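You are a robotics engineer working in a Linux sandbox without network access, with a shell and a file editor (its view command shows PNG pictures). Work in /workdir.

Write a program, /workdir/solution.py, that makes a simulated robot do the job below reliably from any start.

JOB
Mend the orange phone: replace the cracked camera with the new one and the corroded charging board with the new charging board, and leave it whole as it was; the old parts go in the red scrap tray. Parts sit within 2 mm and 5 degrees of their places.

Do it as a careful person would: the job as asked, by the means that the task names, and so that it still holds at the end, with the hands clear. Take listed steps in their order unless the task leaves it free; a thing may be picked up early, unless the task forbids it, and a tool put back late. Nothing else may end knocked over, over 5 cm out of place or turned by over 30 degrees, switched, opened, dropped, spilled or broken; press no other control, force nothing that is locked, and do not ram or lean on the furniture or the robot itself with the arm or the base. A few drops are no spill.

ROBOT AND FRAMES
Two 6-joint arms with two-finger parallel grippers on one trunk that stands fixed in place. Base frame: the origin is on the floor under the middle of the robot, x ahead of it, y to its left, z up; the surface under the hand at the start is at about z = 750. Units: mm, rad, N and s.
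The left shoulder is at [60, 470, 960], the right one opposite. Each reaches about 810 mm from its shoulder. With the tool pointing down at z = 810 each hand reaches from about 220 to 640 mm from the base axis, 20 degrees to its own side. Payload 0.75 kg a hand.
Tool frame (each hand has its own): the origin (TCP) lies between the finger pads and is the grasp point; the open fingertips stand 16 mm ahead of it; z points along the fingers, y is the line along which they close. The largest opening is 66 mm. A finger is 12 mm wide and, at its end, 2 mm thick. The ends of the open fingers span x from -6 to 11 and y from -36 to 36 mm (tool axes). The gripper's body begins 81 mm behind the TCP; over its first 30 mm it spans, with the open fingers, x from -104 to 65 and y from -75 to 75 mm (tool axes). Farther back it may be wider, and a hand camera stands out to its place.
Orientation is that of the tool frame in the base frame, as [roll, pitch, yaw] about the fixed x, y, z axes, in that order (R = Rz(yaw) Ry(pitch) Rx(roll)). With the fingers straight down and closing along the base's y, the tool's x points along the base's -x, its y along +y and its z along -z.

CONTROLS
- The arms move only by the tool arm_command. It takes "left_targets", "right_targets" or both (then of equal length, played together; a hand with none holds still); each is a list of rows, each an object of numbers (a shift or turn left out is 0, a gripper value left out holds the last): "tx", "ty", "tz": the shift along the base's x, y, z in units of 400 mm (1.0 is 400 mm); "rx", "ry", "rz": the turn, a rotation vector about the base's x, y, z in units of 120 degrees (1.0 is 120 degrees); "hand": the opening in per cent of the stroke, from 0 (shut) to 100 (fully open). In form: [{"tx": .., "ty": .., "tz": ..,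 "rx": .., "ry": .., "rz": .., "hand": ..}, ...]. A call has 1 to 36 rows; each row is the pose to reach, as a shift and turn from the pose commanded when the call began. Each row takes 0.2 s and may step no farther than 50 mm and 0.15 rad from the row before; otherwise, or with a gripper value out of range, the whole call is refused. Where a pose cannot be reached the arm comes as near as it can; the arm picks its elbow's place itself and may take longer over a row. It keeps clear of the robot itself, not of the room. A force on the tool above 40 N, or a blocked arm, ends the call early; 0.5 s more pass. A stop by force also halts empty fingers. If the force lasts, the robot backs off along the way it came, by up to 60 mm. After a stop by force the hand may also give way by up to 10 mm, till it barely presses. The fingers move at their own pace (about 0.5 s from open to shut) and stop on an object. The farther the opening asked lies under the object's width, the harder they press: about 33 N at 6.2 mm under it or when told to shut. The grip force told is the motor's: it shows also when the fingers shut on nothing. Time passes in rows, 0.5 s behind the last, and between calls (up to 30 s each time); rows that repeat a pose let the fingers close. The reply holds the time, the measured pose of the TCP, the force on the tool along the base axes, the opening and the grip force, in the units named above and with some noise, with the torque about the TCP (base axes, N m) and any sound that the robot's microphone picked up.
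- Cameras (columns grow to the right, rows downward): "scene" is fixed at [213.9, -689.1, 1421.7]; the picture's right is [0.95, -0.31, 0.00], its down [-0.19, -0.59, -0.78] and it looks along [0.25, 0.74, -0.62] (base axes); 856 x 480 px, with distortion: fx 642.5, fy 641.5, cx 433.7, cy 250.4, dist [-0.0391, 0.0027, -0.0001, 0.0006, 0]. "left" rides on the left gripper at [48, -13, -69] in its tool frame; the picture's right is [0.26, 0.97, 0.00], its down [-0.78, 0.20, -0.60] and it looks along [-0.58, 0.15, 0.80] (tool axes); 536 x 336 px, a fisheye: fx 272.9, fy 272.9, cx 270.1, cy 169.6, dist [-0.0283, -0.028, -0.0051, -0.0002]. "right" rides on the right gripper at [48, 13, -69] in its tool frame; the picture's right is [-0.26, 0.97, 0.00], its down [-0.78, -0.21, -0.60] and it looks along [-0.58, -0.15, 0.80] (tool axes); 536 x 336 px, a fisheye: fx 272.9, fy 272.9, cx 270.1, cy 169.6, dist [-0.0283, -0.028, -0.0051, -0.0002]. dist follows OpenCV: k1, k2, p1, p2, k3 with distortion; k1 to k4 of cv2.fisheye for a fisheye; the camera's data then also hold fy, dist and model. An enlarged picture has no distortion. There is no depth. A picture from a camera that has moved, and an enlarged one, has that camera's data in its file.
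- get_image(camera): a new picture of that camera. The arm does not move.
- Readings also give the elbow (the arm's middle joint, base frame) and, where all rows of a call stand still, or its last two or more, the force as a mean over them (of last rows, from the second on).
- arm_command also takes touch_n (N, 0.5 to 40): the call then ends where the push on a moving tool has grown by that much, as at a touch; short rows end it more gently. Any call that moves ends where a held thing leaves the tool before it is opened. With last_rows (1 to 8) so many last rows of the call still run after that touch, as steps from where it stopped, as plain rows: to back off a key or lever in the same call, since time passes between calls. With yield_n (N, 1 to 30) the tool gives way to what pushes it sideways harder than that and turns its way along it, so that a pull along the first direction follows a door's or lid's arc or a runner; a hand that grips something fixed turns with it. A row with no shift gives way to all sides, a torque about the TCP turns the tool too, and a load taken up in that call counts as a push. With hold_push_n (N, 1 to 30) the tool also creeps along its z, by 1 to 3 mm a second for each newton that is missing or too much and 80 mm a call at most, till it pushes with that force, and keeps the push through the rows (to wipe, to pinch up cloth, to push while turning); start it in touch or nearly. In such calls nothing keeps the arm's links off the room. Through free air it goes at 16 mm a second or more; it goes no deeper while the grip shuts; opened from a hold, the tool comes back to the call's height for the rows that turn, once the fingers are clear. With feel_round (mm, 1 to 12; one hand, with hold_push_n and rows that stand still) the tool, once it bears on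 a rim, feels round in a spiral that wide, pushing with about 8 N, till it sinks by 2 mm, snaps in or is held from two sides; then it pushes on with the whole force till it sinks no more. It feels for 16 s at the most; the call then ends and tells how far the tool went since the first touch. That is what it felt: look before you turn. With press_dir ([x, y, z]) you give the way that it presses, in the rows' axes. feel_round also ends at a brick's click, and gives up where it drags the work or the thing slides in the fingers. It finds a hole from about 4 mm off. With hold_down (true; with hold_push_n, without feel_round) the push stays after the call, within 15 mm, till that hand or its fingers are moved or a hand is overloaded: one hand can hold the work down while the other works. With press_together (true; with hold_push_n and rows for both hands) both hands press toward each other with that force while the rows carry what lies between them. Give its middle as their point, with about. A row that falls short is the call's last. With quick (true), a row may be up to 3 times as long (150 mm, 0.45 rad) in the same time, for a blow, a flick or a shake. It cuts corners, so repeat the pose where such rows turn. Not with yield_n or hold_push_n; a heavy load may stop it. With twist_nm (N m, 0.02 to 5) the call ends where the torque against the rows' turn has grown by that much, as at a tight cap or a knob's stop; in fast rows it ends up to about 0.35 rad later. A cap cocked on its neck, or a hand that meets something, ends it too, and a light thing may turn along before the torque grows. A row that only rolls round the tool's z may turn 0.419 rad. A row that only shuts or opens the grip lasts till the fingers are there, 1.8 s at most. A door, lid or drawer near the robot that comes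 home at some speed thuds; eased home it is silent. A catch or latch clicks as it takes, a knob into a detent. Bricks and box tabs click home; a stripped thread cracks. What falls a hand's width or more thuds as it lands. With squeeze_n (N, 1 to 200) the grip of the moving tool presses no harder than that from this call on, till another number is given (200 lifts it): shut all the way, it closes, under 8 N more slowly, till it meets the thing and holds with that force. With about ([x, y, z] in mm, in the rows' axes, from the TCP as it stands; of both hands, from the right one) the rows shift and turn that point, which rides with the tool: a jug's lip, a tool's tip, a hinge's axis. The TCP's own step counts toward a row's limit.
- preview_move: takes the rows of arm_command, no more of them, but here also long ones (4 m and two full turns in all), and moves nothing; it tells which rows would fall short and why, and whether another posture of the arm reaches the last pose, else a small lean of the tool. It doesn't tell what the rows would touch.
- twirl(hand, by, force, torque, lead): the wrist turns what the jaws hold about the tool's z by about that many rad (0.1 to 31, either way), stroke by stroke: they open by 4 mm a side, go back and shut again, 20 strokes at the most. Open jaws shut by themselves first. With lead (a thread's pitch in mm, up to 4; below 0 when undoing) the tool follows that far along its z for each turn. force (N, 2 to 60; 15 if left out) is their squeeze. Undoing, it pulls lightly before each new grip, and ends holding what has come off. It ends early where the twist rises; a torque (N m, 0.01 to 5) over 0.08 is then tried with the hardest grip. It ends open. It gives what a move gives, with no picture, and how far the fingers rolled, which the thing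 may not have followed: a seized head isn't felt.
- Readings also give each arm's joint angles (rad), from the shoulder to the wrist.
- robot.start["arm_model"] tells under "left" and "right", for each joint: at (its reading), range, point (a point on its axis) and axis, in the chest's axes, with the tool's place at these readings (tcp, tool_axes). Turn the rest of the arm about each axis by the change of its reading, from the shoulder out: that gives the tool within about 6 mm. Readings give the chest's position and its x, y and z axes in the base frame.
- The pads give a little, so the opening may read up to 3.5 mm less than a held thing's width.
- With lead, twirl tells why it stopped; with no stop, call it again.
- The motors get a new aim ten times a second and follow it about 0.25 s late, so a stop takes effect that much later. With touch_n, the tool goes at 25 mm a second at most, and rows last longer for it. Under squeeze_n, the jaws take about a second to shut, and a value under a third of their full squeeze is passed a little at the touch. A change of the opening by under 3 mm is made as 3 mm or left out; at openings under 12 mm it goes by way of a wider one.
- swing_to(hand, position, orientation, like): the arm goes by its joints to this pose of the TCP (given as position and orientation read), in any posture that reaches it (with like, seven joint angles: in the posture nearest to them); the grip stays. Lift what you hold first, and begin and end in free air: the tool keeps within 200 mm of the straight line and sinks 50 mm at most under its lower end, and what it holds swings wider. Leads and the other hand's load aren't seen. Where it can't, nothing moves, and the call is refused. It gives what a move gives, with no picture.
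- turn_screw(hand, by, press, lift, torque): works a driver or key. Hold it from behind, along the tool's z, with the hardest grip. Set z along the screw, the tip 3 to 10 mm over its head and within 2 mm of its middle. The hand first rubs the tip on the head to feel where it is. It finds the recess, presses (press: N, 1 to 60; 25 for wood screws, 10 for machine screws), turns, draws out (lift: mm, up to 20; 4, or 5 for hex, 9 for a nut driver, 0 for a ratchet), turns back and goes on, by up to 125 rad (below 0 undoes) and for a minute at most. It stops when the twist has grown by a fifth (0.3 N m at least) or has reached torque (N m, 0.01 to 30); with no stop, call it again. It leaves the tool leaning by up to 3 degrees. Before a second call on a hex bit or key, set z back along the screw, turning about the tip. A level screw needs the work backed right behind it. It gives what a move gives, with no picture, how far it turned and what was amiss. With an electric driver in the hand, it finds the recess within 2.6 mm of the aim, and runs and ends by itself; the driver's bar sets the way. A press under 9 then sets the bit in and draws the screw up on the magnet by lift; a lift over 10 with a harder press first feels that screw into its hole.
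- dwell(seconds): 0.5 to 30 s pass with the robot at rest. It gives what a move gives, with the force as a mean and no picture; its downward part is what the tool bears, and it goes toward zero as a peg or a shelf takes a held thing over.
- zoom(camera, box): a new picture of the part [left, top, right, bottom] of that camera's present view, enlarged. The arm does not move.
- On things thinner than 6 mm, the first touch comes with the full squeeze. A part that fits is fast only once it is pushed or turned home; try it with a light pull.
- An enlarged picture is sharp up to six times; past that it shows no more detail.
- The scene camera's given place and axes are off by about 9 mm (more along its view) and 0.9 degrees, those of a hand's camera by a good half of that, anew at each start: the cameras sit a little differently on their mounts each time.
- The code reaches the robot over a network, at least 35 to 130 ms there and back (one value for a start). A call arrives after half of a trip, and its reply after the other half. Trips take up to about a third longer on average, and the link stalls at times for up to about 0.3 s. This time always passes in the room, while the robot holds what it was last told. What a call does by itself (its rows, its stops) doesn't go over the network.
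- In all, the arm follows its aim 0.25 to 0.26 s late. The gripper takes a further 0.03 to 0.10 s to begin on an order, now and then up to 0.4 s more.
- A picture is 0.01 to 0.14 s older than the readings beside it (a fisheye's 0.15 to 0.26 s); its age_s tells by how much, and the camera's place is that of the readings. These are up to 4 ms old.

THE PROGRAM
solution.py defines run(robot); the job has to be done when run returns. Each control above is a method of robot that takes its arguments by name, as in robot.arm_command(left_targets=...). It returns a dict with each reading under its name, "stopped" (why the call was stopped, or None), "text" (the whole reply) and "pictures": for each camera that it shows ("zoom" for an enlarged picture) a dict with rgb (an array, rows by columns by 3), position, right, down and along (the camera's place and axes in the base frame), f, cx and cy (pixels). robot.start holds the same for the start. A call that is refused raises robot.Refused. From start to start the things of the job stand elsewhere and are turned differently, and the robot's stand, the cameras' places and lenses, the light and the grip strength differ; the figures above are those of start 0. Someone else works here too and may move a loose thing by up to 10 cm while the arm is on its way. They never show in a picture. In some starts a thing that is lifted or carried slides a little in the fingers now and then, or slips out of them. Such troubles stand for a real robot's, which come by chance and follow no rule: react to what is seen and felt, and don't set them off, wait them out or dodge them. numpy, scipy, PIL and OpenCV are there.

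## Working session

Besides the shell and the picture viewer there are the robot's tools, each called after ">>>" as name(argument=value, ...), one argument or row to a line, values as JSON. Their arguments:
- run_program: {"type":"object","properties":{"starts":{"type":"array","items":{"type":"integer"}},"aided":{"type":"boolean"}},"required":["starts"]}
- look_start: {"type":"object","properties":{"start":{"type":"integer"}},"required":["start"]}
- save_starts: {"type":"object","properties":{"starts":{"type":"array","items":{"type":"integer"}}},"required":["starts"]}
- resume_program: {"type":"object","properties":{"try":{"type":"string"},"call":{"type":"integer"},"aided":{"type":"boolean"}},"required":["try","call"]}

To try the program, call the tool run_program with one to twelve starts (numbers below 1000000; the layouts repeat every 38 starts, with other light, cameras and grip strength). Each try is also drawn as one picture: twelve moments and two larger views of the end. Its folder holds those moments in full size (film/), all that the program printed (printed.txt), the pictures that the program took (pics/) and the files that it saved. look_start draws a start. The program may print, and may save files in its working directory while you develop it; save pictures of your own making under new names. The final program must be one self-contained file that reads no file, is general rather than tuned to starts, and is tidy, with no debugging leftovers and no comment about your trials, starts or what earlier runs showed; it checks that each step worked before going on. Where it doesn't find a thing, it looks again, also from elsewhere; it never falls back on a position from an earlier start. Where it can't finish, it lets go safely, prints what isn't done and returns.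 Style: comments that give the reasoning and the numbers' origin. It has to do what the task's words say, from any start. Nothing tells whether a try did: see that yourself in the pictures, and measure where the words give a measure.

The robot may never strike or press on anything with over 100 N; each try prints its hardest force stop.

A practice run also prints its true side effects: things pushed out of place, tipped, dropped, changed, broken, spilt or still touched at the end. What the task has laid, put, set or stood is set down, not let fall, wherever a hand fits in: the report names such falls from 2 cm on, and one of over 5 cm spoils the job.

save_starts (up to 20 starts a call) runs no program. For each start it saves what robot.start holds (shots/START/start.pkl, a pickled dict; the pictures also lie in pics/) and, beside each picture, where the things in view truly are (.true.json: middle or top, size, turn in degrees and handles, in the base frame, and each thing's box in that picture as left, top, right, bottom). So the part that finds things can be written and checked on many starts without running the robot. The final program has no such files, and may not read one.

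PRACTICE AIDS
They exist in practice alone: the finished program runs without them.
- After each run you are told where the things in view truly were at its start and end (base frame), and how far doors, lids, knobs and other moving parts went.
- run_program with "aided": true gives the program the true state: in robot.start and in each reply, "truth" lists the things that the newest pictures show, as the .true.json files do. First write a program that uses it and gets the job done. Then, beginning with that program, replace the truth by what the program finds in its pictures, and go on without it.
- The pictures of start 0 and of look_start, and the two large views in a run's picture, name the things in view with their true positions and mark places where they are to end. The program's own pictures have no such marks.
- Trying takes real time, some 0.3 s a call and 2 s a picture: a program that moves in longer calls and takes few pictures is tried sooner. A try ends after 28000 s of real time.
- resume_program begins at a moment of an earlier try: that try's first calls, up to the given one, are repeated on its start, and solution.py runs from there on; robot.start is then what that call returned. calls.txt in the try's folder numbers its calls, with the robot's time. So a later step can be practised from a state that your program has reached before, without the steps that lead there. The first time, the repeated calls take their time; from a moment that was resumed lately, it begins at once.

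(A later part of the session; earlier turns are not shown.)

```bash
cd /workdir; cat src/c_vision.py src/c_wshapes.py
```

```text
# ---------------------------------------------------------------- vision

def tone(rgb):
    """Colours on a scale on which an edge is about as strong in shade as in light."""
    return np.log(np.asarray(rgb, np.float32) + 25)


class View:
    """An enlarged picture (a pinhole view) and, once it is known, the camera's pose."""

    def __init__(self, picture):
        self.rgb = np.ascontiguousarray(picture["rgb"])
        self.f = picture["f"]
        self.centre = np.array([picture["cx"], picture["cy"]])
        axes = np.c_[picture["right"], picture["down"], picture["along"]]
        self.pose = pose(picture["position"], Rotation.from_matrix(axes).as_matrix())
        self.soft = cv2.GaussianBlur(self.rgb.astype(np.float32), (0, 0), 0.8)

    def pixels(self, points):
        """Project points that are given in the camera's frame."""
        return self.centre + self.f * points[..., :2] / np.maximum(points[..., 2:], 1e-3)

    def rays(self, pixels):
        return np.concatenate([(pixels - self.centre) / self.f, np.ones_like(pixels[..., :1])], -1)

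    def inside(self, pixels, margin):
        return ((pixels > margin) & (pixels < np.array(self.rgb.shape[1::-1]) - 1 - margin)).all(-1)

    def sample(self, pixels):
        pixels = pixels.astype(np.float32)
        return cv2.remap(self.soft, pixels[..., 0], pixels[..., 1], cv2.INTER_CUBIC,
                         borderMode=cv2.BORDER_REPLICATE)

    def without(self, things):
        """The picture with a border of one pixel; that and what these (shape, pose) hide is NaN."""
        picture = np.pad(self.soft, ((1, 1), (1, 1), (0, 0)), constant_values=np.nan)
        for shape, place in things:
            for corners in shape.blocks:
                outline = np.clip(self.pixels(carry(inv(self.pose) @ place, corners)) + 1, -1e4, 1e4)
                cv2.fillConvexPoly(picture, cv2.convexHull(np.rint(outline).astype(np.int32)), (np.nan,) * 3)
        return picture

    def cells(self, points):
        """The rows and columns of that bordered picture for points in the camera's frame."""
        cells = np.clip(self.pixels(points) + 1.5, 0, np.array(self.rgb.shape[1::-1]) + 1).astype(np.int32)
        return cells[..., 1], cells[..., 0]


class Edges:
    """Points on edges, with each edge's direction and the step in tone across it.

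    The step is the tone to the right of the direction, as the camera sees it, less the tone to
    its left. Zero stands for a step of any kind, NaN for a thin light line.
    """

    def __init__(self, points=(), along=(), step=()):
        self.points, self.along, self.step = (np.reshape(a, (-1, 3)) for a in (points, along, step))

    @classmethod
    def line(cls, start, end, step, pitch, trim=0.4):
        start, end = np.array(start, float), np.array(end, float)
        length = norm(end - start)
        count = max(1, int(round((length - 2 * trim) / pitch)))
        trim = min(trim, length / 2)
        places = trim + (np.arange(count) + 0.5) / count * (length - 2 * trim)
        along = unit(end - start)
        return cls(start + places[:, None] * along, np.tile(along, (count, 1)), np.tile(step, (count, 1)))

    @classmethod
    def join(cls, many):
        many = [cls()] + list(many)
        return cls(*(np.vstack([getattr(e, name) for e in many]) for name in ("points", "along", "step")))

    def moved(self, matrix):
        return Edges(carry(matrix, self.points), self.along @ matrix[:3, :3].T, self.step)

    def only(self, chosen):
        return Edges(self.points[chosen], self.along[chosen], self.step[chosen])

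    def __len__(self):
        return len(self.points)


PROFILE_STEP = 0.5  # px between the samples of a profile across an edge
BLOOM = 0.3  # px; light spills over an edge by about this much, which the fit must not take for nearness


def edge_profiles(view, to_camera, edges, reach):
    """Look across each edge in the picture.

    Returns for each offset up to reach (px) how well it matches the edge, from 0 to 1, the raw
    response for exact peaks and which side is lighter; then how the edge would move across
    itself with a shift of its point, and where it is in the picture.
    """
    points = carry(to_camera, edges.points)
    pixels = view.pixels(points)
    along = unit(view.pixels(points + 0.01 * edges.along @ to_camera[:3, :3].T) - pixels)
    across = np.c_[-along[:, 1], along[:, 0]]
    offsets = np.arange(-reach - 2, reach + 2.1, PROFILE_STEP)
    line = pixels[:, None] + offsets[None, :, None] * across[:, None]
    colour = sum(view.sample(line + k * along[:, None]) for k in (-1.5, 0, 1.5)) / 3
    # The edge lies where the colour itself changes fastest; brightness only scales that.
    slope = (colour[:, 5:-3] - colour[:, 3:-5]) / (colour.mean(2, keepdims=True)[:, 4:-4] + 25)
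    change = tone(colour[:, 8:]) - tone(colour[:, :-8])
    wanted = unit(np.nan_to_num(edges.step))[:, None]
    known = wanted.any(2)
    agrees = np.where(known, (unit(change) * wanted).sum(2), 0.8)
    response = norm(colour[:, 5:-3] - colour[:, 3:-5], axis=2) * (agrees > 0.2)
    strength = norm(slope, axis=2) * np.clip(agrees, 0, 1) ** 2
    strength = strength ** 2 / (strength ** 2 + 0.06 ** 2)  # grain gives steps of about 0.02
    thin = np.isnan(edges.step[:, 0])
    grey = tone(colour[thin, :, :2].mean(2))
    response[thin] = 2 * grey[:, 4:-4] - grey[:, 8:] - grey[:, :-8]
    flanks = np.clip(grey[:, 4:-4] - np.maximum(grey[:, 8:], grey[:, :-8]), 0, None)
    strength[thin] = flanks ** 2 / (flanks ** 2 + 0.015 ** 2)  # the grid is only 10 % lighter
    strength *= view.inside(line[:, 4:-4], 2)
    slide = np.c_[across, -(across * points[:, :2]).sum(1) / points[:, 2]] * view.f / points[:, 2:]
    return strength, response, np.tanh(change.mean(2) / 0.3) * ~thin[:, None], slide, pixels


def fit_edges(sightings, sigma, start=np.eye(4), search=True):
    """Find the pose X that lays model edges on the pictures.

    Each sighting is (view, A, edges), where A @ X takes the edges into that camera's frame.
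    X is expected within sigma of no change at all. Returns X, the share of the edge points
    that were found and the standard deviations of X.
    """
    sightings = [s for s in sightings if len(s[2])]
    if not sightings:
        return start, 0.0, sigma
    found = start.copy()

    def look(reach):
        parts = []
        for view, ahead, edges in sightings:
            strength, response, lighter, slide, pixels = edge_profiles(view, ahead @ found, edges, reach)
            slide = slide @ ahead[:3, :3]
            jacobian = np.c_[slide, np.cross(carry(found, edges.points), slide)]
            parts.append((strength, response, jacobian, lighter, np.isnan(edges.step[:, 0]), pixels))
        strength, response, *rest = map(np.concatenate, zip(*parts))
        peak = np.zeros(response.shape, bool)
        peak[:, 1:-1] = (response[:, 1:-1] > response[:, :-2]) & (response[:, 1:-1] >= response[:, 2:])
        return strength * peak, response, *rest

    wander = np.percentile(norm(look(1)[2] * sigma, axis=1), 80)  # px
    if search and wander > 1.5:
        strength, _, jacobian, *_ = look(int(min(60, 3 * wander + 3)))
        found = small(best_shift(strength, jacobian, sigma, wander)) @ found
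    firmness = np.r_[sigma, BLOOM] ** -2.0
    for width in (3, 2, 1.5, 1, 1, 0.8):
        reach = int(2 * width + 2)
        strength, response, jacobian, lighter, thin, pixels = look(reach)
        offsets = np.arange(strength.shape[1]) * PROFILE_STEP - reach
        best = np.clip((strength / (1 + (offsets / (1.5 * width)) ** 2)).argmax(1), 1, len(offsets) - 2)
        rows = np.arange(len(best))
        before, top, after = (response[rows, best + k] for k in (-1, 0, 1))
        miss = offsets[best] + PROFILE_STEP * np.clip(
            0.5 * (after - before) / np.maximum(2 * top - before - after, 1e-6), -1, 1)
        jacobian, step = np.c_[jacobian, -lighter[rows, best]], np.zeros(7)
        for _ in range(4):
            left = miss - jacobian @ step
            # Neighbouring points share their errors, so each counts as if it were good to 1 px;
            # the grid is printed to 0.15 mm only and counts less still.
            weight = strength[rows, best] / (1 + (left / width) ** 2) ** 2 * np.where(thin, 0.3, 1)
            normal = jacobian.T @ (jacobian * weight[:, None]) + np.diag(firmness)
            step = np.linalg.solve(normal, jacobian.T @ (weight * miss) - np.r_[six(found), 0] * firmness)
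        found = small(step[:6]) @ found
    hit = (strength[rows, best] > 0.3) & (abs(left) < 1.3)
    note("fit", sightings, pixels, hit, left, step[6])  #DEV
    return found, hit.mean(), np.sqrt(np.diag(inv(normal)))[:6]


def best_shift(strength, jacobian, sigma, wander):
    """The small change of pose that most edge points vote for, sought from coarse to fine."""
    chance = np.random.default_rng(0)
    keep = chance.permutation(len(strength))[:400]
    strength, jacobian = strength[keep].astype(np.float32), jacobian[keep]
    middle = strength.shape[1] // 2
    rows = np.arange(len(strength))
    tries = np.vstack([np.zeros(6), chance.normal(size=(3000, 6)) * sigma * 1.3])
    blur = max(wander / 3, 1.5)
    while True:
        radius = int(2 * blur / PROFILE_STEP)
        padded = np.pad(strength, ((0, 0), (radius, radius)))
        votes = np.max([padded[:, k:k + strength.shape[1]] / (1 + ((k - radius) * PROFILE_STEP / blur) ** 2)
                        for k in range(2 * radius + 1)], 0)
        votes -= votes.mean(1, keepdims=True)  # a point among many edges tells little
        shape = np.linalg.cholesky(inv(jacobian.T @ jacobian / len(rows) / blur ** 2 * 8 + np.diag(sigma ** -2.0)))
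        for _ in range(3):
            places = np.clip(np.rint(tries @ jacobian.T / PROFILE_STEP).astype(int) + middle, 0, 2 * middle)
            score = votes[rows, places].mean(1) - 0.004 * ((tries / sigma) ** 2).sum(1)
            best = tries[np.argsort(-score)[:40]]
            tries = np.vstack([best, np.repeat(best, 25, 0) + chance.normal(size=(1000, 6)) @ shape.T])
        if blur <= 1.5:
            return best[0]
        blur = max(blur / 2, 1.5)


def is_mat(rgb):
    red, green, blue = np.moveaxis(rgb + 4.0, -1, 0)
    return (blue > 1.18 * red) & (green > 1.12 * red) & (green > 0.62 * blue) & (blue > 50)


def is_red(rgb):
    red, green, blue = np.moveaxis(rgb + 4.0, -1, 0)
    return (red > 1.6 * green) & (blue < 1.25 * green) & (blue > 0.62 * green)


# ---------------------------------------------------------------- solid models

def ring(x0, x1, y0, y1, z, radius=0.0):
    """The corners of a level rectangle, rounded by the radius."""
    if not radius:
        return np.array([(x1, y1, z), (x0, y1, z), (x0, y0, z), (x1, y0, z)], float)
    centres = ring(x0 + radius, x1 - radius, y0 + radius, y1 - radius, z)
    angles = (np.arange(4)[:, None] + np.linspace(0, 1, 5)) * np.pi / 2
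    corners = (centres[:, None] + radius * np.stack([np.cos(angles), np.sin(angles), 0 * angles], -1)).reshape(-1, 3)
    return corners[norm(corners - np.roll(corners, 1, 0), axis=1) > 1e-6]


def block(x, y, z, colour, radius=0.0):
    """An upright block between these bounds."""
    return ring(*x, *y, z[0], radius), ring(*x, *y, z[1], radius), colour


def disc(x, y, radius, z, colour):
    return block((x - radius, x + radius), (y - radius, y + radius), z, colour, radius)


class Shape:
    """A rigid thing made of convex blocks, each a lower ring, an upper ring and a colour.

    A block without a colour only hides what lies behind it. The first blocks, as many as are
    called blunt, have no edges sharp enough to measure by.
    """

    def __init__(self, name, *blocks, blunt=0, pitch=1.0):
        self.name = name
        planes, colours, edges = [], [], []
        for low, high, colour in blocks:
            planes.append(np.unique(ConvexHull(np.vstack([low, high])).equations.round(6), axis=0))
            colours += [colour or (np.nan,) * 3] * len(planes[-1])
            if colour is None or len(planes) <= blunt:
                continue
            lines = [line for rim in (low, high) for line in zip(rim, np.roll(rim, 1, 0))]
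            if len(low) == 4:
                lines += zip(low, high)
            edges += [Edges.line(a, b, (0, 0, 0), pitch) for a, b in lines if norm(a - b) > 0.5]
        self.ends = np.cumsum([len(p) for p in planes])
        self.planes, self.colours, self.edges = np.vstack(planes), np.array(colours, float), Edges.join(edges)
        self.blocks = [np.vstack(b[:2]) for b in blocks]
        self.corners = np.vstack(self.blocks)
        low, high = self.corners.min(0), self.corners.max(0)
        self.foot = np.r_[(low + high)[:2] / 2, low[2]]  # the middle of its underside
        self.top, self.radius = high[2], norm((high - low)[:2]) / 2
        self.sole = Edges.join(Edges.line(a, b, (0, 0, 0), 4.0, 0) for low, _, _ in blocks if low[0, 2] < self.foot[2] + 0.5
                               for a, b in zip(low, np.roll(low, 1, 0))).points
        self.rims = [high for _, high, colour in blocks if colour]

    def cast(self, origin, rays):
        """How far along each ray this thing is met, and on which of its planes."""
        toward = rays @ self.planes[:, :3].T
        toward[toward == 0] = 1e-12
        meets = -(self.planes[:, :3] @ origin + self.planes[:, 3]) / toward
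        entries, exits = np.where(toward < 0, meets, -np.inf), np.where(toward > 0, meets, np.inf)
        depth, plane = np.full(len(rays), np.inf), np.zeros(len(rays), int)
        for first, end in zip([0, *self.ends], self.ends):
            entry = entries[:, first:end].max(1)
            nearer = (entry > 0) & (entry < exits[:, first:end].min(1)) & (entry < depth)
            depth[nearer], plane[nearer] = entry[nearer], first + entries[nearer, first:end].argmax(1)
        return depth, plane


def cast(view, scene, pixels):
    """What the models (shape, pose) put at these pixels: depth, colour and the face's normal."""
    rays = view.rays(pixels) @ view.pose[:3, :3].T
    depth = view.pose[2, 3] / np.maximum(-rays[:, 2], 1e-3)
    colour, normal = np.tile(MAT, (len(rays), 1)).astype(float), np.tile([0.0, 0, 1], (len(rays), 1))
    for shape, place in scene:
        corners = carry(inv(view.pose) @ place, shape.corners)
        outline = view.pixels(corners)
        near = np.flatnonzero(((pixels > outline.min(0)) & (pixels < outline.max(0))).all(1) | (corners[:, 2].min() < 1))
        meets, plane = shape.cast(carry(inv(place), view.pose[:3, 3]), rays[near] @ place[:3, :3])
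        nearer = meets < depth[near]
        near, plane = near[nearer], plane[nearer]
        depth[near], colour[near] = meets[nearer], shape.colours[plane]
        normal[near] = shape.planes[plane, :3] @ place[:3, :3].T
    return depth, colour, normal


def seen_edges(view, scene, edges):
    """Of these edges (station's frame), those that show in the view, with their steps in tone."""
    points = carry(inv(view.pose), edges.points)
    pixels = view.pixels(points)
    chosen = view.inside(pixels, 5) & (points[:, 2] > 20)
    edges, points, pixels = edges.only(chosen), points[chosen], pixels[chosen]
    along = unit(view.pixels(points + 0.01 * edges.along @ view.pose[:3, :3]) - pixels)
    across = np.c_[-along[:, 1], along[:, 0]]
    depth, colour, normal = (a.reshape(3, len(edges), *a.shape[1:]) for a in
                             cast(view, scene, np.vstack([pixels - 1.5 * across, pixels, pixels + 1.5 * across])))
    chosen = (depth[1] > points[:, 2] - 0.15) & np.isfinite(colour).all((0, 2))
    thin = np.isnan(edges.step[:, 0])
    # Side faces get about half the light of top faces, but that varies, most of all on metal;
    # so a step between faces of steel, or from a light thing to the ground, may have either sign.
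    shaded = tone(colour * (0.55 + 0.45 * np.clip(normal[..., 2:], 0, 1)))
    step = shaded[2] - shaded[0]
    sides = colour[[0, 2]]
    creased = ((normal[0] * normal[2]).sum(1) < 0.8) & (sides == STEEL).all((0, 2))
    chosen &= np.where(thin, (colour == MAT).all((0, 2)), creased | (norm(tone(colour[2]) - tone(colour[0]), axis=1) > 0.15))
    step[creased | (sides == MAT).all(2).any(0) & ~(sides == DARK).all(2).any(0)] = 0
    step[thin] = np.nan
    if len(edges):  # a grid line needs mat round it, and no edge shows where glare has made both sides white
        beside = view.sample(np.stack([pixels - 3 * across, pixels + 3 * across]))
        chosen &= np.where(thin, is_mat(beside).all(0), beside.min((0, 2)) < 215)
    return Edges(edges.points, edges.along, step).only(chosen)


class Relief:
    """How high the modelled things stand over each square millimetre round a place."""

    def __init__(self, scene, middle, margin=0):
        self.corner = np.round(middle[:2]) - 400
        heights = np.zeros((800, 800), np.float32)
        for corners in sorted((carry(place, b) for shape, place in scene for b in shape.blocks), key=lambda c: c[:, 2].max()):
            cv2.fillConvexPoly(heights, cv2.convexHull(np.rint(corners[:, :2] - self.corner).astype(np.int32)), corners[:, 2].max())
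        self.heights = cv2.dilate(heights, cv2.getStructuringElement(cv2.MORPH_ELLIPSE, (2 * margin + 1,) * 2))

    def __call__(self, points):
        cells = np.clip(points[..., :2] - self.corner + 0.5, 0, 799).astype(int)
        return self.heights[cells[..., 1], cells[..., 0]]

    def gap(self, points):
        """By how much the points could sink before one of them touches."""
        return (points[..., 2] - self(points)).min(-1)


# ---------------------------------------------------------------- finding a thing anywhere

def probes(shape, reach):
    """Pairs of points just inside and outside each patch of colour on the thing's top."""
    inner, outer = [], []
    for rim in shape.rims:
        around = Edges.join(Edges.line(a, b, (0, 0, 0), 0.25, 0) for a, b in zip(rim, np.roll(rim, -1, 0)))
        around = around.only(np.linspace(0, len(around), 8 + int(len(around) / 16 / reach), endpoint=False).astype(int))
        inward = np.cross((0, 0, 1), around.along)
        inner.append(around.points + inward * min(reach, np.ptp(rim, axis=0)[:2].min() / 2.5))
        outer.append(around.points - inward * reach)
    pairs = np.stack([np.vstack(inner), np.vstack(outer)])
    above = shape.foot + (0, 0, 1e5)
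    depth, plane = shape.cast(above, pairs.reshape(-1, 3) - above)
    inside, outside = np.where(np.isfinite(depth)[:, None], shape.colours[plane], -1).reshape(pairs.shape)
    chosen = np.isfinite(inside + outside).all(1) & (inside != outside).any(1)
    return pairs[:, chosen] - shape.foot, inside[chosen]


def likely_places(view, shape, middle, radius, relief, tilts, raised):
    """Where within the radius the thing might lie, the likeliest first, as (score, pose).

    Every place and turn is tried on a lattice, resting on the relief. A pair of probes scores
    if the inner one is nearer to the patch's colour than the outer one: that holds in any light.
    """
    reach = np.clip(shape.radius / 13, 1.3, 5)
    pairs, colours = probes(shape, reach)
    palette, kinds = np.unique(colours, axis=0, return_inverse=True)
    unlike = tone(view.without([view.fingers])) - tone(palette)[:, None, None]
    unlike = norm(unlike - 0.6 * unlike.mean(3, keepdims=True), axis=3)  # brightness counts less than hue
    to_camera = inv(view.pose)

    def scores(turned, feet):
        points = (turned @ to_camera[:3, :3].T).astype(np.float32) + carry(to_camera, feet).astype(np.float32)[:, None, None]
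        found = unlike[(kinds.ravel(), *view.cells(points))]
        return np.nan_to_num(np.clip((found[:, 1] - found[:, 0]) / 0.2, -1, 1), nan=0.2).mean(1)

    spots = lattice(middle * (1, 1, 0), radius + reach, 1.4 * reach)
    spots = spots[(norm((spots - middle)[:, :2], axis=1) < radius + reach) & view.inside(view.pixels(carry(to_camera, spots)), -60)]
    sole = (shape.sole - shape.foot)[::1 + len(shape.sole) // 16] * 0.8
    tries = []
    for tilt in tilts if len(spots) else ():
        for yaw in np.linspace(0, 2 * np.pi, int(4.5 * shape.radius / reach), endpoint=False):
            axes = rot((0, 0, yaw)) @ rot(tilt)
            feet = spots - relief.gap(spots[:, None] + sole @ axes.T)[:, None] * (0, 0, 1)
            feet[:, 2] = np.maximum(feet[:, 2], raised)
            score = scores(pairs @ axes.T, feet)
            tries += [(score[k], feet[k], axes) for k in np.argsort(-score)[:4]]
    chance, places = np.random.default_rng(0), []
    tries.sort(key=lambda t: -t[0])
    for _ in range(12):
        if not tries:
            break
        score, foot, axes = tries[0]
        tries = [t for t in tries if norm(t[1] - foot) > 4 * reach or shape.radius > 15 and norm(t[2] - axes) > 0.5]
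        for size in (1, 1, 0.6, 0.6, 0.3):  # the middle of the best among nearby poses
            swing = reach / shape.radius
            nudges = size * chance.normal(size=(200, 6)) * ((reach,) * 2 + (1,) + (2 * swing * (len(tilts) > 1),) * 2 + (swing,))
            turns = Rotation.from_rotvec(nudges[:, 3:]).as_matrix() @ axes
            near = scores(np.einsum("kij,abj->kabi", turns, pairs), foot + nudges[:, :3])
            best = np.argsort(-near)[:10]
            score, foot, axes = near[best].mean(), foot + nudges[best, :3].mean(0), rot(nudges[best, 3:].mean(0)) @ axes
        places.append((score, pose(foot, axes) @ pose(-shape.foot)))
    return sorted(places, key=lambda p: -p[0])


def measure(views, scene, shape, place, sigma, about=None):
    """Fit a thing, expected within sigma (its own axes) of a place: its pose and share of edges."""
    about = pose(shape.foot) if about is None else about
    for search in (True, False):
        frame, edges = place @ about, shape.edges.moved(place)
        sightings = [(view, inv(view.pose) @ frame, seen_edges(view, scene + [view.fingers, (shape, place)], edges).moved(inv(frame)))
                     for view in views]
        found, share, _ = fit_edges(sightings, sigma, search=search)
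        place = frame @ found @ inv(about)
    return place, share * min(1, sum(len(s[2]) for s in sightings) / 30)
```

```bash
cd /workdir; cat src/d_arm.py src/e_hand.py
```

```text
# ---------------------------------------------------------------- arm

JOINTS = [0, 1, 3, 4, 5, 6]  # of the seven readings; the third is no joint
STIFFNESS = np.array([45, 280, 240, 11, 39, 12]) * 1e3  # N mm / rad, from presses on the mat
# A joint moves only while its aim lies outside this band (rad) round it, measured by small steps.
BAND = np.array([4.8, 13.6, 6.7, 1.3, 1.8, 5.7]) * 1e-3
# The arm's weight shifts the bands' middles, by so much for each mm that the tool stands out from the joint.
SAG = np.array([0, 43.5, 30, 82, 88, 0]) * 1e-6
IDLE = np.array([1, 1, 1.5, 3, 1, 5]) * 1e-3  # rad, each worth about half a millimetre
SCATTER = spread(0.5, 0.13)  # by this much the same move ends elsewhere each time
ROW = spread(45, 7.5)  # the longest step that is asked of one row
ELBOW_LEAST = 0.5  # rad; the elbow is straight at 0.2, and near that it answers poorly
WRIST = 200.0  # from the TCP back to the wrist
REACH = 590.0  # from shoulder to wrist; 599 at ELBOW_LEAST, and corrections need some room
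TABLE = 750.0


class Arm:
    """One arm: its kinematics, what its pictures have taught about them, and exact moves.

    Poses are in the station's frame. The readings are some degrees off, which is modelled by
    offsets of the joints, the base and the hand; what is left at the last look is added as it is.
    """

    def __init__(self, robot, side, sounds):
        self.robot, self.side, self.sounds = robot, side, sounds
        model, chest = robot.start["arm_model"][side], np.array(robot.start["chest position"])
        self.zero = np.array(model["at"])[JOINTS]
        self.points = np.array(model["point"])[JOINTS] + chest
        self.axes = unit(np.array(model["axis"])[JOINTS])
        self.home = pose(model["tcp"] + chest, Rotation.from_matrix(np.transpose(model["tool_axes"])).as_matrix())
        self.read(robot.start)
        self.aim = self.q.copy()
        self.bias = np.zeros(6)  # what SAG misses, learned on the way
        self.base = flat(0, 0, -TABLE)  # the base frame in the station's frame
        self.errors = np.zeros(18)
        self.rest = np.zeros(6)
        self.looks = []
        camera = View(robot.start["pictures"][side]).pose
        self.mount = inv(self.reading) @ camera

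    # -- kinematics

    def forward(self, q):
        """The tool's pose in the base frame by the readings q, and its Jacobian."""
        motion, points, axes = np.eye(4), [], []
        for point, axis, angle in zip(self.points, self.axes, q - self.zero):
            points.append(carry(motion, point))
            axes.append(motion[:3, :3] @ axis)
            turn = rot(axis * angle)
            motion = motion @ pose(point - turn @ point, turn)
        tool = motion @ self.home
        return tool, np.vstack([np.cross(axes, tool[:3, 3] - np.array(points)).T, np.transpose(axes)])

    def modelled(self, q, errors):
        tool, jacobian = self.forward(q + errors[:6])
        base = small(errors[6:12]) @ self.base
        return base @ tool @ small(errors[12:]), np.kron(np.eye(2), base[:3, :3]) @ jacobian

    def truly(self, q):
        tool, jacobian = self.modelled(q, self.errors)
        return shifted(tool, self.rest), jacobian

    @property
    def tool(self):
        return self.truly(self.q)[0]

    def solve(self, goal, q=None, model=None):
        """The readings at which the tool is at goal; None if the arm does not reach it."""
        q = np.array(self.q if q is None else q)
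        if model is None:
            model, q[2] = self.truly, max(q[2], ELBOW_LEAST)
        scale = np.array([1, 1, 1, 200, 200, 200])
        for _ in range(40):
            tool, jacobian = model(q)
            miss, jacobian = gap(goal, tool) * scale, jacobian * scale[:, None]
            if norm(miss) < 0.01:
                return q
            step = np.linalg.solve(jacobian.T @ jacobian + np.eye(6), jacobian.T @ miss)
            q += step * min(1, 0.2 / abs(step).max())
        return None

    @property
    def shoulder(self):
        return carry(small(self.errors[6:12]) @ self.base, self.points[1]) + self.rest[:3]

    def strain(self, tools):
        """How awkward each of these poses is for the arm; infinite where it is out of bounds."""
        reach = tools[..., :3, :] @ inv(small(self.errors[12:])) @ (0, 0, -WRIST, 1) - self.shoulder
        stretch, heading, lean = norm(reach, axis=-1), heading_of(tools), np.arccos(np.clip(-tools[..., 2, 2], -1, 1))
        skew = heading - np.arctan2(reach[..., 1], reach[..., 0]) / 2
        strain = (np.maximum(stretch - 565, 0) / 20) ** 2 + (lean / (14 * DEG)) ** 2 + (skew / (70 * DEG)) ** 2
        return np.where((stretch > 300) & (stretch < REACH) & (abs(heading) < 102 * DEG) & (lean < 32 * DEG), strain, np.inf)

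    def learn(self, tool):
        """Take in that the tool is now seen to be at this pose."""
        fresh = all(abs(q - self.q).max() > 0.06 for q, _ in self.looks)
        if fresh:
            self.looks = self.looks[-24:] + [(self.q.copy(), tool)]
            expected = np.r_[np.array([2, 1, 1, 5, 3, 5]) * DEG, spread((15, 15, 5), (0.3, 0.3, 2)), spread(3, 1)]

            def misses(scaled):
                return np.concatenate([gap(seen, self.modelled(q, scaled * expected)[0]) / spread(0.5, 0.15)
                                       for q, seen in self.looks] + [scaled])
            self.errors = least_squares(misses, self.errors / expected, max_nfev=4).x * expected
        self.rest = gap(tool, self.modelled(self.q, self.errors)[0])

    # -- calls

    def read(self, reply):
        side = self.side
        axes = Rotation.from_euler("xyz", reply[side + "_orientation"]).as_matrix()
        self.reading = pose(reply[side + "_position"], axes)
        # The pose is told ten times as finely as the angles, so they are worked back from it.
        rough = np.array(reply[side + "_joint angles"])[JOINTS]
        q = self.solve(self.reading, rough, self.forward)
        self.q = rough if q is None else q
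        self.force = np.array(reply[side + "_wrist_force"])
        self.opening = reply[side + "_opening"]
        self.listen(reply)

    def listen(self, reply):
        for line in reply["text"].splitlines():
            if line.startswith("heard: "):
                self.sounds += line[len("heard: "):].split(", ")

    def call(self, control, **arguments):
        try:
            reply = control(**arguments)
        except self.robot.Refused as refusal:
            raise Mishap(f"the {self.side} arm refused a move: {refusal}") from None
        self.read(reply)
        return reply

    def swing(self, goal):
        """Go to a pose of the base frame by the joints, after which the aim is known exactly."""
        angles = Rotation.from_matrix(goal[:3, :3]).as_euler("xyz")
        self.call(self.robot.swing_to, hand=self.side, position=goal[:3, 3].tolist(), orientation=angles.tolist())
        aim = self.solve(goal, self.q, self.forward)
        self.aim = self.q.copy() if aim is None else aim

    def reset(self):
        """Learn the aim anew where the arm stands; a stop leaves it in doubt."""
        self.swing(self.forward(self.q + self.lead(0))[0])

    def send(self, aims, opening=None):
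        """Play a row for each of these aims (joint angles), and more where they lie far apart."""
        steps = []
        for start, end in zip([self.aim] + aims, aims):
            change = gap(self.forward(end)[0], self.forward(start)[0]) / ROW
            count = 1 + int(max(norm(change[:3]), norm(change[3:])))
            steps += [start + (end - start) * k / count for k in range(1, count + 1)]
        for first in range(0, len(steps), 36):
            start, rows = self.forward(self.aim)[0], []
            for aim in steps[first:first + 36]:
                change = gap(self.forward(aim)[0], start) / spread(400, 120)
                rows.append(dict(zip(("tx", "ty", "tz", "rx", "ry", "rz"), change.tolist())))
                if opening is not None:
                    rows[-1]["hand"] = float(np.clip(100 * opening / STROKE, 0, 100))
            reply = self.call(self.robot.arm_command, **{self.side + "_targets": rows})
            self.aim = aim
            if reply["stopped"] or "out of reach" in reply["text"]:
                self.aim = self.q + np.clip(0, self.lead(-1), self.lead(1))
                raise Mishap(reply["stopped"] or "a row fell short")

    def fingers(self, opening):
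        """Open or shut the fingers with the arm at ease, so that the jolt does not move it."""
        self.send([self.q + self.lead(0)] * 3, opening)

    # -- exact moves

    def lead(self, way, q=None):
        """How far the aims must lie from the joints for these to move this way (-1, 0 or 1 each)."""
        return SAG * self.forward(self.q if q is None else q)[1][2] + self.bias + way * BAND

    def follow(self, path, opening=None, free=True, least=IDLE):
        """Go along these readings, with each joint's aim leading it by its friction band.

        A joint that has less than the least to go is left where it sticks, or keeps its lead.
        """
        last = ([self.q] + path)[-2]
        path = np.array([self.q, *path[:-1], *(path[-1] + share * (last - path[-1]) for share in (0.35, 0.12, 0))])  # ease in
        way, turned, aims = np.zeros(6), path[0], []
        for k in range(1, len(path)):
            ahead = path[k:] - path[k - 1]
            beyond = abs(ahead) > least
            onward = np.where(beyond.any(0), np.sign(ahead[beyond.argmax(0), range(6)]), way)
            way, turned = onward, np.where(onward == way, turned, path[k - 1])
            if not aims:
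                aims.append(path[0] + self.lead(way))  # take up the slack first, so that the path is straight
            aims.append(path[k] + self.lead(way, path[k]))
        self.send(aims + [aims[-1]], opening)
        if free:  # from the joints that have surely moved; slowly, since one move is mostly scatter
            self.bias += 0.06 * (path[-1] - self.q) * (abs(path[-1] - turned) > 0.006)
        note("follow", self.side, path[0], path[-1], self.q, way, turned, free, len(path), np.r_[self.bias, BAND], self.forward(self.q)[1][2])  #DEV

    def path(self, goals, pace):
        path, now, q = [], self.tool, self.q
        for goal in goals:
            change = gap(goal, now)
            count = int(np.ceil(max(norm(change[:3]) / pace, norm(change[3:]) / 0.08, 1)))
            for k in range(1, count + 1):
                q = self.solve(shifted(now, change * k / count), q)
                if q is None or q[2] < ELBOW_LEAST - 0.15:
                    raise Mishap("a place is out of the arm's reach")
                path.append(q)
            now = goal
        return path

    def move(self, *goals, pace=25.0, opening=None, free=True):
        """Go along straight lines through these poses, pace mm a row."""
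        self.follow(self.path(goals, pace), opening, free)

    def slant(self):
        """The way the tool goes, for each mm of height, when the shoulder alone turns."""
        way = self.truly(self.q)[1][:, 1]
        return way / way[2]

    def settle(self, goal, within, tries, slanted=False, free=True):
        """Nudge the joints till the tool is within these bounds (mm, rad) of the goal.

        Every joint that is moved misses a little, so as few as will do are moved. With slanted,
        what counts sideways is how far the tool is from the shoulder's arc through the goal.
        """
        measure = np.eye(6)
        measure[:2, 2] = -self.slant()[:2] * slanted
        measure /= within[:, None]
        for attempt in range(tries + 1):
            tool, jacobian = self.truly(self.q)
            miss, jacobian = measure @ gap(goal, tool), measure @ jacobian
            if abs(miss).max() < 1 or attempt == tries:
                note("settle", attempt, miss * within)  #DEV
                return abs(miss).max() < 1
            scatter = inv(self.forward(self.q)[1]) * SCATTER
            options = []
            for pattern in range(1, 64):
                chosen = [j for j in range(6) if pattern >> j & 1]
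                step = np.zeros(6)
                step[chosen] = np.linalg.lstsq(jacobian[:, chosen], miss, rcond=None)[0]
                cost = norm(miss - jacobian @ step) ** 2 + norm(jacobian[:, chosen] @ scatter[chosen]) ** 2
                options.append((cost, pattern, step))
            self.follow([self.q + min(options)[2]], free=free, least=1e-4)

    def sink(self, depth):
        """Go down by the shoulder alone: the other joints stick, so the tool cannot stray sideways."""
        turn = -np.eye(6)[1] * depth / self.truly(self.q)[1][2, 1]
        self.follow([self.q + share * turn for share in (0.35, 0.7, 1)], free=False, least=1e-4)

    def bear(self, forces):
        """Push straight down with the fingertips, harder step by step (N), till a snap is heard.

        The joints' known stiffness gives the force far better than the readings do.
        """
        q, snaps = self.q, self.sounds.count("snap")
        tool, jacobian = self.truly(q)
        give = jacobian.T @ np.r_[0, 0, -1, np.cross(tool[:3, :3] @ TIPS, (0, 0, -1))] / STIFFNESS
        for force in forces:
            aim = q + force * give + self.lead(np.clip(force * give / BAND, -1, 1))
            self.send([(self.aim + aim) / 2] + [aim] * 3)
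            note("bear", force, gap(self.tool, tool)[:3], self.force)  #DEV
            if self.sounds.count("snap") > snaps:
                return
        self.send([(self.aim + self.q + self.lead(0)) / 2] + [self.q + self.lead(0)] * 2)


# ---------------------------------------------------------------- looking with a hand

# Boxes of the hand camera's picture; the fingertips are near column 268, row 105.
WIDE, MIDDLE = [70, 20, 470, 280], [120, 10, 420, 200]
SWING_HEIGHT = 125.0  # a swing may dip by 50 mm, and the fingertips must still clear the phone


def facing(heading, lean=0.0):
    """The tool's axes with the fingers down, or leaning so that they point a little ahead."""
    return rot((0, 0, heading)) @ rot((0, -lean, 0)) @ DOWN


class Hand(Arm):
    """An arm that tells from its camera where its tool truly is."""

    def __init__(self, robot, side, sounds):
        super().__init__(robot, side, sounds)
        picture = robot.start["pictures"][side]
        self.centre, self.f, self.size = (picture["cx"], picture["cy"]), picture["f"], np.array(picture["rgb"].shape[1::-1])
        self.sign = 1 if side == "left" else -1
        self.looked = None  # the tool's pose at the last look
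        self.calibrated = False

    def view(self, box):
        reply = self.robot.zoom(camera=self.side, box=box)
        self.listen(reply)
        view = View(reply["pictures"]["zoom"])
        self.attach([view])
        return view

    def attach(self, views):
        for view in views:
            view.pose, view.fingers = self.tool @ self.mount, (finger_shape(self.opening), self.tool)

    def box(self, point, radius):
        """The part of the fisheye's picture that shows this much round a point."""
        ray = carry(inv(self.tool @ self.mount), point)
        half = np.clip(self.f * radius / norm(ray), 90, 150) * np.array([1, 0.7])
        middle = np.clip(self.centre + self.f * unit(ray[:2]) * np.arccos(unit(ray)[2]), half, self.size - half)
        return [int(v) for v in np.r_[middle - half, middle + half]]

    def park(self):
        """Rise clear of the bench and go to the robot's side, out of the other arm's way."""
        if self.tool[2, 3] < SWING_HEIGHT:
            self.move(shifted(self.tool, (0, 0, SWING_HEIGHT - self.tool[2, 3])))
        self.swing(pose((300, 300 * self.sign, 1050), DOWN))

    def enter(self, point):
        """Swing in over the bench and come down to where the grid round this point shows well."""
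        high, low = self.gaze(point, SWING_HEIGHT, 0), self.gaze(point, 80, 0)
        q = None if high is None or low is None else self.solve(high)
        if q is None:
            raise Mishap("a place is out of the arm's reach")
        self.swing(self.forward(q)[0])
        self.move(low)
        self.looked = None
        if not self.calibrated:
            self.calibrate()

    def calibrate(self):
        """Find where the camera sits on the hand from the outline of the fingers."""
        corner = pose(self.mount[:3, 3])
        ahead = inv(self.mount) @ corner
        sightings = []
        for opening in (40, STROKE):
            self.fingers(opening)
            for box in (WIDE, MIDDLE):
                sightings.append((self.view(box), ahead, finger_edges(self.opening).moved(inv(corner))))
        found, share, error = fit_edges(sightings, spread((6, 4, 5), 0.5))
        note("mount", inv(ahead @ found @ inv(corner))[:3, 3], six(found)[3:] / DEG, share, error[:3], error[3:] / DEG)  #DEV
        if share < 0.7:
            raise Mishap("the fingers do not stand out from what is behind them")
        self.mount, self.calibrated = inv(ahead @ found @ inv(corner)), True

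    def align(self, views, tool, edges, scene, sigma, search=True):
        """Fit the tool's pose, from a guess, to these edges: the pose and the share of them seen."""
        self.rest = gap(tool, self.modelled(self.q, self.errors)[0])
        self.attach(views)
        sightings = [(view, inv(self.mount), seen_edges(view, scene + [view.fingers], edges).moved(inv(tool))) for view in views]
        found, share, _ = fit_edges(sightings, sigma, search=search)
        return tool @ inv(found), share * min(1, sum(len(s[2]) for s in sightings) / 60)

    def locate(self, fixed, scene, boxes):
        """Look, and correct the tool's pose by the mat's grid and the things that stand fast."""
        views, guess = [self.view(box) for box in boxes], self.tool
        things = Edges.join(shape.edges.moved(place) for shape, place in fixed)
        edges = Edges.join([things, grid_edges(guess[:2, 3], 70 + guess[2, 3])])
        way = np.inf if self.looked is None else norm(gap(guess, self.looked) / spread(50, 15))
        tool, share = self.align(views, guess, edges, scene, spread(1, 0.35) * min(1 + way, 4.5)) if self.looks else (guess, 0)
        # The bare readings may be 12 mm and 10 degrees off. A right fit shows about 0.8 of the edges, a wrong one 0.4.
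        for sought, sigma in ((edges, spread(6, 2.5)), (things, spread(8, 3)), (edges, spread(6, 5))):
            if share < (0.6 if self.looks else 0.75):
                other = self.align(views, self.align(views, guess, sought, scene, sigma)[0], edges, scene, spread(2, 0.7))
                tool, share = other if other[1] > share + 0.08 else (tool, share)
        if norm(tool[:3, 3] - guess[:3, 3]) > 0.7:  # other edges are hidden from there
            tool, share = self.align(views, tool, edges, scene, spread(1, 0.35), False)
        note("located", self.side, tool[:3, 3], gap(tool, guess)[:3], gap(tool, guess)[3:] / DEG, round(share, 2))  #DEV
        if share < (0.45 if self.looks else 0.6):
            self.rest = gap(guess, self.modelled(self.q, self.errors)[0])
            raise Mishap("the mat's grid is not to be seen")
        self.learn(tool)
        self.looked = tool
        self.attach(views)
        for view in views:  #DEV
            note("view", view, self.tool, self.opening)  #DEV
        return views

    def gaze(self, point, height, turn):
        """A pose, the fingertips at this height, from which the point shows between the fingers.

        The hand faces the point from the shoulder's side, or from this far round it.
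        """
        toward = point - self.shoulder
        axes = facing(np.arctan2(toward[1], toward[0]) + turn)
        camera = self.mount[:3, 3]
        drop = height - point[2] + TIP - camera[2]
        for slope in np.arange(0.6, 1.5, 0.1):  # ahead over down; the tips themselves are at 0.5
            tool = pose(point - axes @ (camera + drop * np.array([-slope, -camera[1] / 85, 1])), axes)
            if np.isfinite(self.strain(tool)):
                return tool
        return None
```

```bash
cd /workdir; cat dev/harness.py dev/drops.py dev/replay.py dev/off.py dev/build.py dev/ed.py
```

```text
# ---- development harness
import pickle, time, sys, traceback, io, base64, zlib
np.set_printoptions(precision=2, suppress=True, linewidth=200)
LOG = []; OUT = open('out.txt', 'w'); CALLS = [0]; T0 = time.time(); JOB = []; TRUTH = {}; STATE = None
class Rec:
    def __init__(s, robot):
        s._r = robot; s.start = robot.start; s.Refused = robot.Refused
        for t in robot.start.get('truth') or []: TRUTH[t['name']] = t
    def __getattr__(s, n):
        if n.startswith('__'): raise AttributeError(n)
        f = getattr(s._r, n)
        def g(**kw):
            r = f(**kw); CALLS[0] += 1
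            k = dict(r)
            if k.get('pictures'):
                k['pictures'] = {c: dict(p, rgb=cv2.imencode('.jpg', p['rgb'], [cv2.IMWRITE_JPEG_QUALITY, 97, cv2.IMWRITE_JPEG_SAMPLING_FACTOR, cv2.IMWRITE_JPEG_SAMPLING_FACTOR_444])[1].tobytes()) for c, p in k['pictures'].items()}
                r['pictures'][list(r['pictures'])[0]]['call'] = CALLS[0]
                for t in r.get('truth') or []:
                    if 'centre' in t and t['name'] in TRUTH and t['name'] != 'battery cell' and norm(np.subtract(t['centre'], TRUTH[t['name']]['centre'])) > 6 and not (JOB and JOB[0].load and JOB[0].load.name in t['name']) and TRUTH[t['name']].get('free', 1):
                        say('   TRUTH moved', t['name'], TRUTH[t['name']]['centre'], '->', t['centre'], t['yaw'], t['tilt'])
                    TRUTH[t['name']] = dict(t, free=not (JOB and JOB[0].load and JOB[0].load.name in t['name']))
            LOG.append((n, kw, k))
            extra = [l for l in r.get('text', '').split('\n') if l.startswith('heard') or n not in ('zoom', 'get_image') and not l.startswith(('left_', 'right_', 'chest', 'clock', 'right joints', 'left joints'))]
            if extra or r.get('stopped'): say('   TEXT', extra or r.get('stopped'))
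            return r
        return g
def say(*a): print('[%d]' % CALLS[0], *a, file=OUT, flush=True)
_View = View.__init__
def _vinit(s, picture): _View(s, picture); s.call = picture.get('call', 0)
View.__init__ = _vinit
def rel(part, place):
    ph = JOB[0].phone if JOB and JOB[0].phone is not None else np.eye(4); p = inv(ph) @ place; f = carry(p, part.shape.foot)
    s = '%s %s yaw %.1f tilt %.1f' % (part.name, f, yaw_of(p) / DEG, tilt_of(p) / DEG)
    if norm(f - part.shape.foot) < 16: s += ' off %s' % (f - part.shape.foot)
    t, c = TRUTH.get(part.name.replace('battery', 'slim battery')), TRUTH.get('phone chassis')
    if t and c: s += ' |true %s %.0f %.0f' % (np.r_[np.subtract(t['centre'], c['centre'])[:2], t['foot_top_z'][0] - 750].round(0), t['yaw'] + 90, t['tilt'])
    return s
def note(kind, *a):
    if kind == 'fit': pass
    elif kind == 'follow': LOG.append(('follow', CALLS[0], a))
    elif kind == 'settle': say('      settle', a[0], a[1][:3], a[1][3:] / DEG)
    elif kind == 'view': LOG.append(('view', a[0].call, a[0].pose.copy(), *a[1:]))
    elif kind == 'checkpoint': JOB[:] = [a[0]]; checkpoint(*a)
    elif kind in ('spot', 'inspected', 'see', 'load', 'sunk'):
        LOG.append(('part', CALLS[0], kind, a[0].name, a[1].copy(), a[2], [(s.name, p.copy()) for s, p in JOB[0].scene(a[0])] if JOB else []))
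        say(kind, rel(a[0], a[1]), *(['%.2f' % x if np.isscalar(x) else np.r_[x[:3], x[3:] / DEG] for x in a[2:]]))
    elif kind == 'plan': say('PLAN', a[1], a[2], 'grip', a[3].frame[:2, 3], round(yaw_of(a[3].frame) / DEG), 'lean %.0f' % (np.arccos(-a[3].tool[2, 2]) / DEG), rel(a[0], a[4]).split('|')[0], '%.1f' % a[5])
    elif kind == 'down': say('   down', a[0][:3], a[0][3:] / DEG)
    elif kind == 'phone': say(kind, a[0][:3, 3], yaw_of(a[0]) / DEG, a[1])
    else: say(kind, *a)
class _P(pickle.Pickler):
    def persistent_id(s, o):
        if isinstance(o, Rec): return 'robot'
        if isinstance(o, Shape): return 'shape ' + o.name
        if isinstance(o, type) and o.__name__ in ('Hand', 'Job', 'Part', 'Grip'): return 'class ' + o.__name__
def checkpoint(job, name):
    b = io.BytesIO(); _P(b).dump((job, name, TRUTH)); open('ck_%d.pkl' % CALLS[0], 'wb').write(b.getvalue())
    say('==== STEP', name, job.steps()[-name][0].name, job.steps()[-name][1], 'real %.0f' % (time.time() - T0))
def restore(blob, robot):
    class U(pickle.Unpickler):
        def persistent_load(s, p): return robot if p == 'robot' else SHAPES[p[6:]] if p.startswith('shape') else globals()[p[6:]]
    job, left, truth = U(io.BytesIO(zlib.decompress(base64.b64decode(blob)))).load(); TRUTH.update(truth); JOB[:] = [job]
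    return job, left
_init = Job.__init__
def _jinit(s, robot): _init(s, robot); JOB[:] = [s]
Job.__init__ = _jinit
def experiment(robot):
    if STATE is None: return main(robot)
    job, left = restore(STATE, robot); steps = job.steps()[-left:]
    Job.__new__ = lambda cls, robot: job; Job.__init__ = lambda s, r: None; Job.survey = lambda s: None
    full = Job.steps; first = [True]
    Job.steps = lambda s: steps if first and first.pop() else full(s)
    main(robot)
def run(robot):
    robot = Rec(robot)
    try: experiment(robot)
    except Exception as e:
        say(traceback.format_exc()); print('EXC', repr(e))
    finally:
        pickle.dump(LOG, open('log.pkl', 'wb')); say('real time %.0f' % (time.time() - T0))


# ---- experiment: let go of loads at random moments, to practise the recovery
import os
_rng = np.random.default_rng(int(abs(hash(os.getcwd())) % 2**31))
_follow = Arm.follow; _travel = Job.travel; ARMED = [False]; DROPS = [0]
def _jtravel(s, goal, opening=None):
    ARMED[0] = s.load is not None and DROPS[0] < 5 and _rng.random() < 0.3
    try: _travel(s, goal, opening)
    finally: ARMED[0] = False
def _afollow(s, path, opening=None, free=True, least=IDLE):
    if ARMED[0] and len(path) > 3:
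        ARMED[0] = False; DROPS[0] += 1; job = JOB[0]
        _follow(s, path[:_rng.integers(2, len(path))], opening, free, least)
        job.scene(); say('DROP', job.load.name, job.load.middle - job.phone[:3, 3])
        s.fingers(min(STROKE, s.opening + 6)); s.fingers(0)
        raise Mishap('dropped on purpose')
    _follow(s, path, opening, free, least)
Job.travel = _jtravel; Arm.follow = _afollow
"""Replay a logged try from a checkpoint up to a call, and hand over the Job."""
import sys,glob,re; sys.path.insert(0,'/workdir/dev')
from off import *
import lib
class Done(BaseException): pass
class Fake:
    class Refused(Exception): pass
    def __init__(s,R,n,last): s.R,s.n,s.last=R,n,last
    def __getattr__(s,name):
        if name.startswith('__'): raise AttributeError(name)
        def f(**kw):
            if s.n>=s.last: raise Done()
            s.n+=1; n,k,r=s.R.replies[s.n]
            if n!=name: raise RuntimeError('diverged at %d: %s for %s'%(s.n,name,n))
            r=dict(r)
            if r.get('pictures'): r['pictures']={c:dict(p,rgb=cv2.imdecode(np.frombuffer(p['rgb'],np.uint8),1)) for c,p in r['pictures'].items()}
            return r
        return f
def state(name,call):
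    n=max(k for k in (int(re.search(r'ck_(\d+)',f).group(1)) for f in glob.glob(f'/workdir/runs/{name}/ck_*.pkl')) if k<=call)
    return ck(f'/workdir/runs/{name}/ck_{n}.pkl'),n
def scene_at(R,call):
    """the scene as logged last before this call"""
    c,k,name,place,share,scene=[p for p in R.parts if p[0]<=call][-1]
    return [(lib.SHAPES[n],p) for n,p in scene]+[(SH[name],place)]
import sys,pickle; sys.path.insert(0,'/workdir/dev')
from lib import *
np.set_printoptions(precision=2,suppress=True,linewidth=200)
class Run:
    def __init__(s,name,first=0):
        s.L=pickle.load(open(f'/workdir/runs/{name}/log.pkl','rb')); s.views={}; s.replies={}; s.parts=[]; n=first
        for e in s.L:
            if e[0]=='part': s.parts.append(e[1:]); continue
            if e[0] in('fit','follow','settle','start'): continue
            if e[0]=='view':
                if e[1] in s.views: v=s.views[e[1]]; v.pose=e[2]; v.known=True; v.extra=e[3:]; v.fingers=(finger_shape(e[4]),e[3])
                continue
            n+=1; s.replies[n]=e
            for c,p in (e[2].get('pictures') or {}).items():
                v=View(dict(p,rgb=cv2.imdecode(np.frombuffer(p['rgb'],np.uint8),1))); v.call=n; v.known=False; v.truth=e[2].get('truth'); s.views[n]=v
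def bgr(v): return np.ascontiguousarray(v.rgb[:,:,::-1])
def rect(v,x0,x1,y0,y1,z,k,ticks=5,gain=1):
    X,Y=np.meshgrid(np.arange(x0,x1,1/k),np.arange(y1,y0,-1/k)); uv=v.pixels(carry(inv(v.pose),np.stack([X,Y,np.full_like(X,z)],-1))).astype(np.float32)
    im=cv2.remap(bgr(v),uv[...,0],uv[...,1],cv2.INTER_CUBIC)
    if gain!=1: im=(255*(im/255)**(1/gain)).astype(np.uint8)
    if ticks:
        for x in np.arange(np.ceil(x0/ticks)*ticks,x1,ticks):
            u=int(round((x-x0)*k)); cv2.line(im,(u,0),(u,6),(0,255,255)); cv2.putText(im,'%g'%x,(u-8,16),0,.36,(0,255,255))
            for y in np.arange(np.ceil(y0/ticks)*ticks,y1,ticks): cv2.circle(im,(u,int(round((y1-y)*k))),1,(255,0,255),-1)
        for y in np.arange(np.ceil(y0/ticks)*ticks,y1,ticks):
            w=int(round((y1-y)*k)); cv2.line(im,(0,w),(6,w),(0,255,255)); cv2.putText(im,'%g'%y,(8,w+3),0,.36,(0,255,255))
    cv2.putText(im,'#%s z=%g'%(v.call,z),(30,im.shape[0]-6),0,.45,(0,255,0))
    return im
def sheet(ims,cols,out='/workdir/pics/t.png',scale=1):
    h=max(i.shape[0] for i in ims); w=max(i.shape[1] for i in ims)
    ims=[cv2.copyMakeBorder(i,0,h-i.shape[0],0,w-i.shape[1],0) for i in ims]
    while len(ims)%cols: ims.append(np.zeros_like(ims[0]))
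    im=np.vstack([np.hstack(ims[i:i+cols]) for i in range(0,len(ims),cols)])
    if scale!=1: im=cv2.resize(im,None,fx=scale,fy=scale,interpolation=cv2.INTER_AREA if scale<1 else cv2.INTER_CUBIC)
    cv2.imwrite(out,im)
def lab(v,gain=1):
    im=bgr(v)
    if gain!=1: im=(255*(im/255)**(1/gain)).astype(np.uint8)
    cv2.putText(im,'#%s'%v.call,(4,14),0,.5,(0,255,0)); return im

I4=np.eye(4); LAST={}
import lib
lib.SHAPES
def _note(kind,*a):
    if kind=='fit': LAST['fit']=a
lib.note=_note
def drawfit(k=1,gain=1.2,crop=None):
    S,pix,hit,left,bl=LAST['fit']; out=[]; n=0
    for v,_,e in S:
        im=lab(v,gain); im=cv2.resize(im,None,fx=k,fy=k,interpolation=cv2.INTER_CUBIC)
        for p,h in zip(pix[n:n+len(e)],hit[n:n+len(e)]):
            q=((p+.5)*k-.5).round().astype(int)
            if 0<=q[0]<im.shape[1] and 0<=q[1]<im.shape[0]: im[q[1],q[0]]=(0,255,0) if h else (255,0,255)
        if crop:
            c=np.clip((pix[n:n+len(e)].mean(0)*k).astype(int)-crop//2,0,im.shape[0]-crop); im=im[c[1]:c[1]+crop,c[0]:c[0]+crop]
        n+=len(e); out.append(im)
    return out
def hidden(v): return [carry(inv(v.pose)@v.fingers[1],b) for b in v.fingers[0].blocks]
import io
def ck(path):
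    class U(pickle.Unpickler):
        def persistent_load(s,p): return None if p=='robot' else lib.SHAPES[p[6:]] if p.startswith('shape') else getattr(lib,p[6:])
    return U(open(path,'rb')).load()[0]
SH={'phone back':BACK,'battery':BATTERY,'speaker housing':SPEAKER,'mainboard cover':COVER,'cracked camera':CAMERA,'new camera':CAMERA,'corroded charging board':BOARD,'new charging board':BOARD,'scrap tray':TRAY}
def refit(R,call,sigma=None,nv=2,kind=None):
    c,k,name,place,share,scene=[p for p in R.parts if p[0]==call and (kind is None or p[1]==kind)][0]
    V=[R.views[n] for n in sorted(R.views) if n<=call][-nv:]
    q,s=measure(V,[(lib.SHAPES[n],p) for n,p in scene],SH[name],place,spread(.02,.02) if sigma is None else sigma)
    return q,s,V
"""build.py final | build.py dev [checkpoint.pkl] | build.py EXPERIMENT.py [checkpoint.pkl]"""
import sys,glob,re,base64,zlib
src=''.join(open(f).read() for f in sorted(glob.glob('/workdir/src/*.py')))
if sys.argv[1]=='final':
    out='\n'.join(l for l in src.split('\n') if not l.endswith('#DEV')); out=re.sub(r'\n{4,}','\n\n\n',out)
else:
    out=src.replace('def run(robot):','def main(robot):')+open('/workdir/dev/harness.py').read()+(open(sys.argv[1]).read() if sys.argv[1]!='dev' else '')
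    if len(sys.argv)>2:
        out+='\nSTATE=%r\nCALLS[0]=%s\n'%(base64.b64encode(zlib.compress(open(sys.argv[2],'rb').read())),re.search(r'ck_(\d+)',sys.argv[2]).group(1))
open('/workdir/solution.py','w').write(out); open('/workdir/dev/lib.py','w').write(src)
compile(out,'solution.py','exec')
def sub(f,a,b):
    f='/workdir/'+f; s=open(f).read(); assert s.count(a)==1,(f,s.count(a),a); open(f,'w').write(s.replace(a,b,1))
def between(f,a,b,new):
    f='/workdir/'+f; s=open(f).read(); assert s.count(a)==1,(f,s.count(a),a); i=s.index(a); j=s.index(b,i) if b else len(s); open(f,'w').write(s[:i]+new+s[j:])
```

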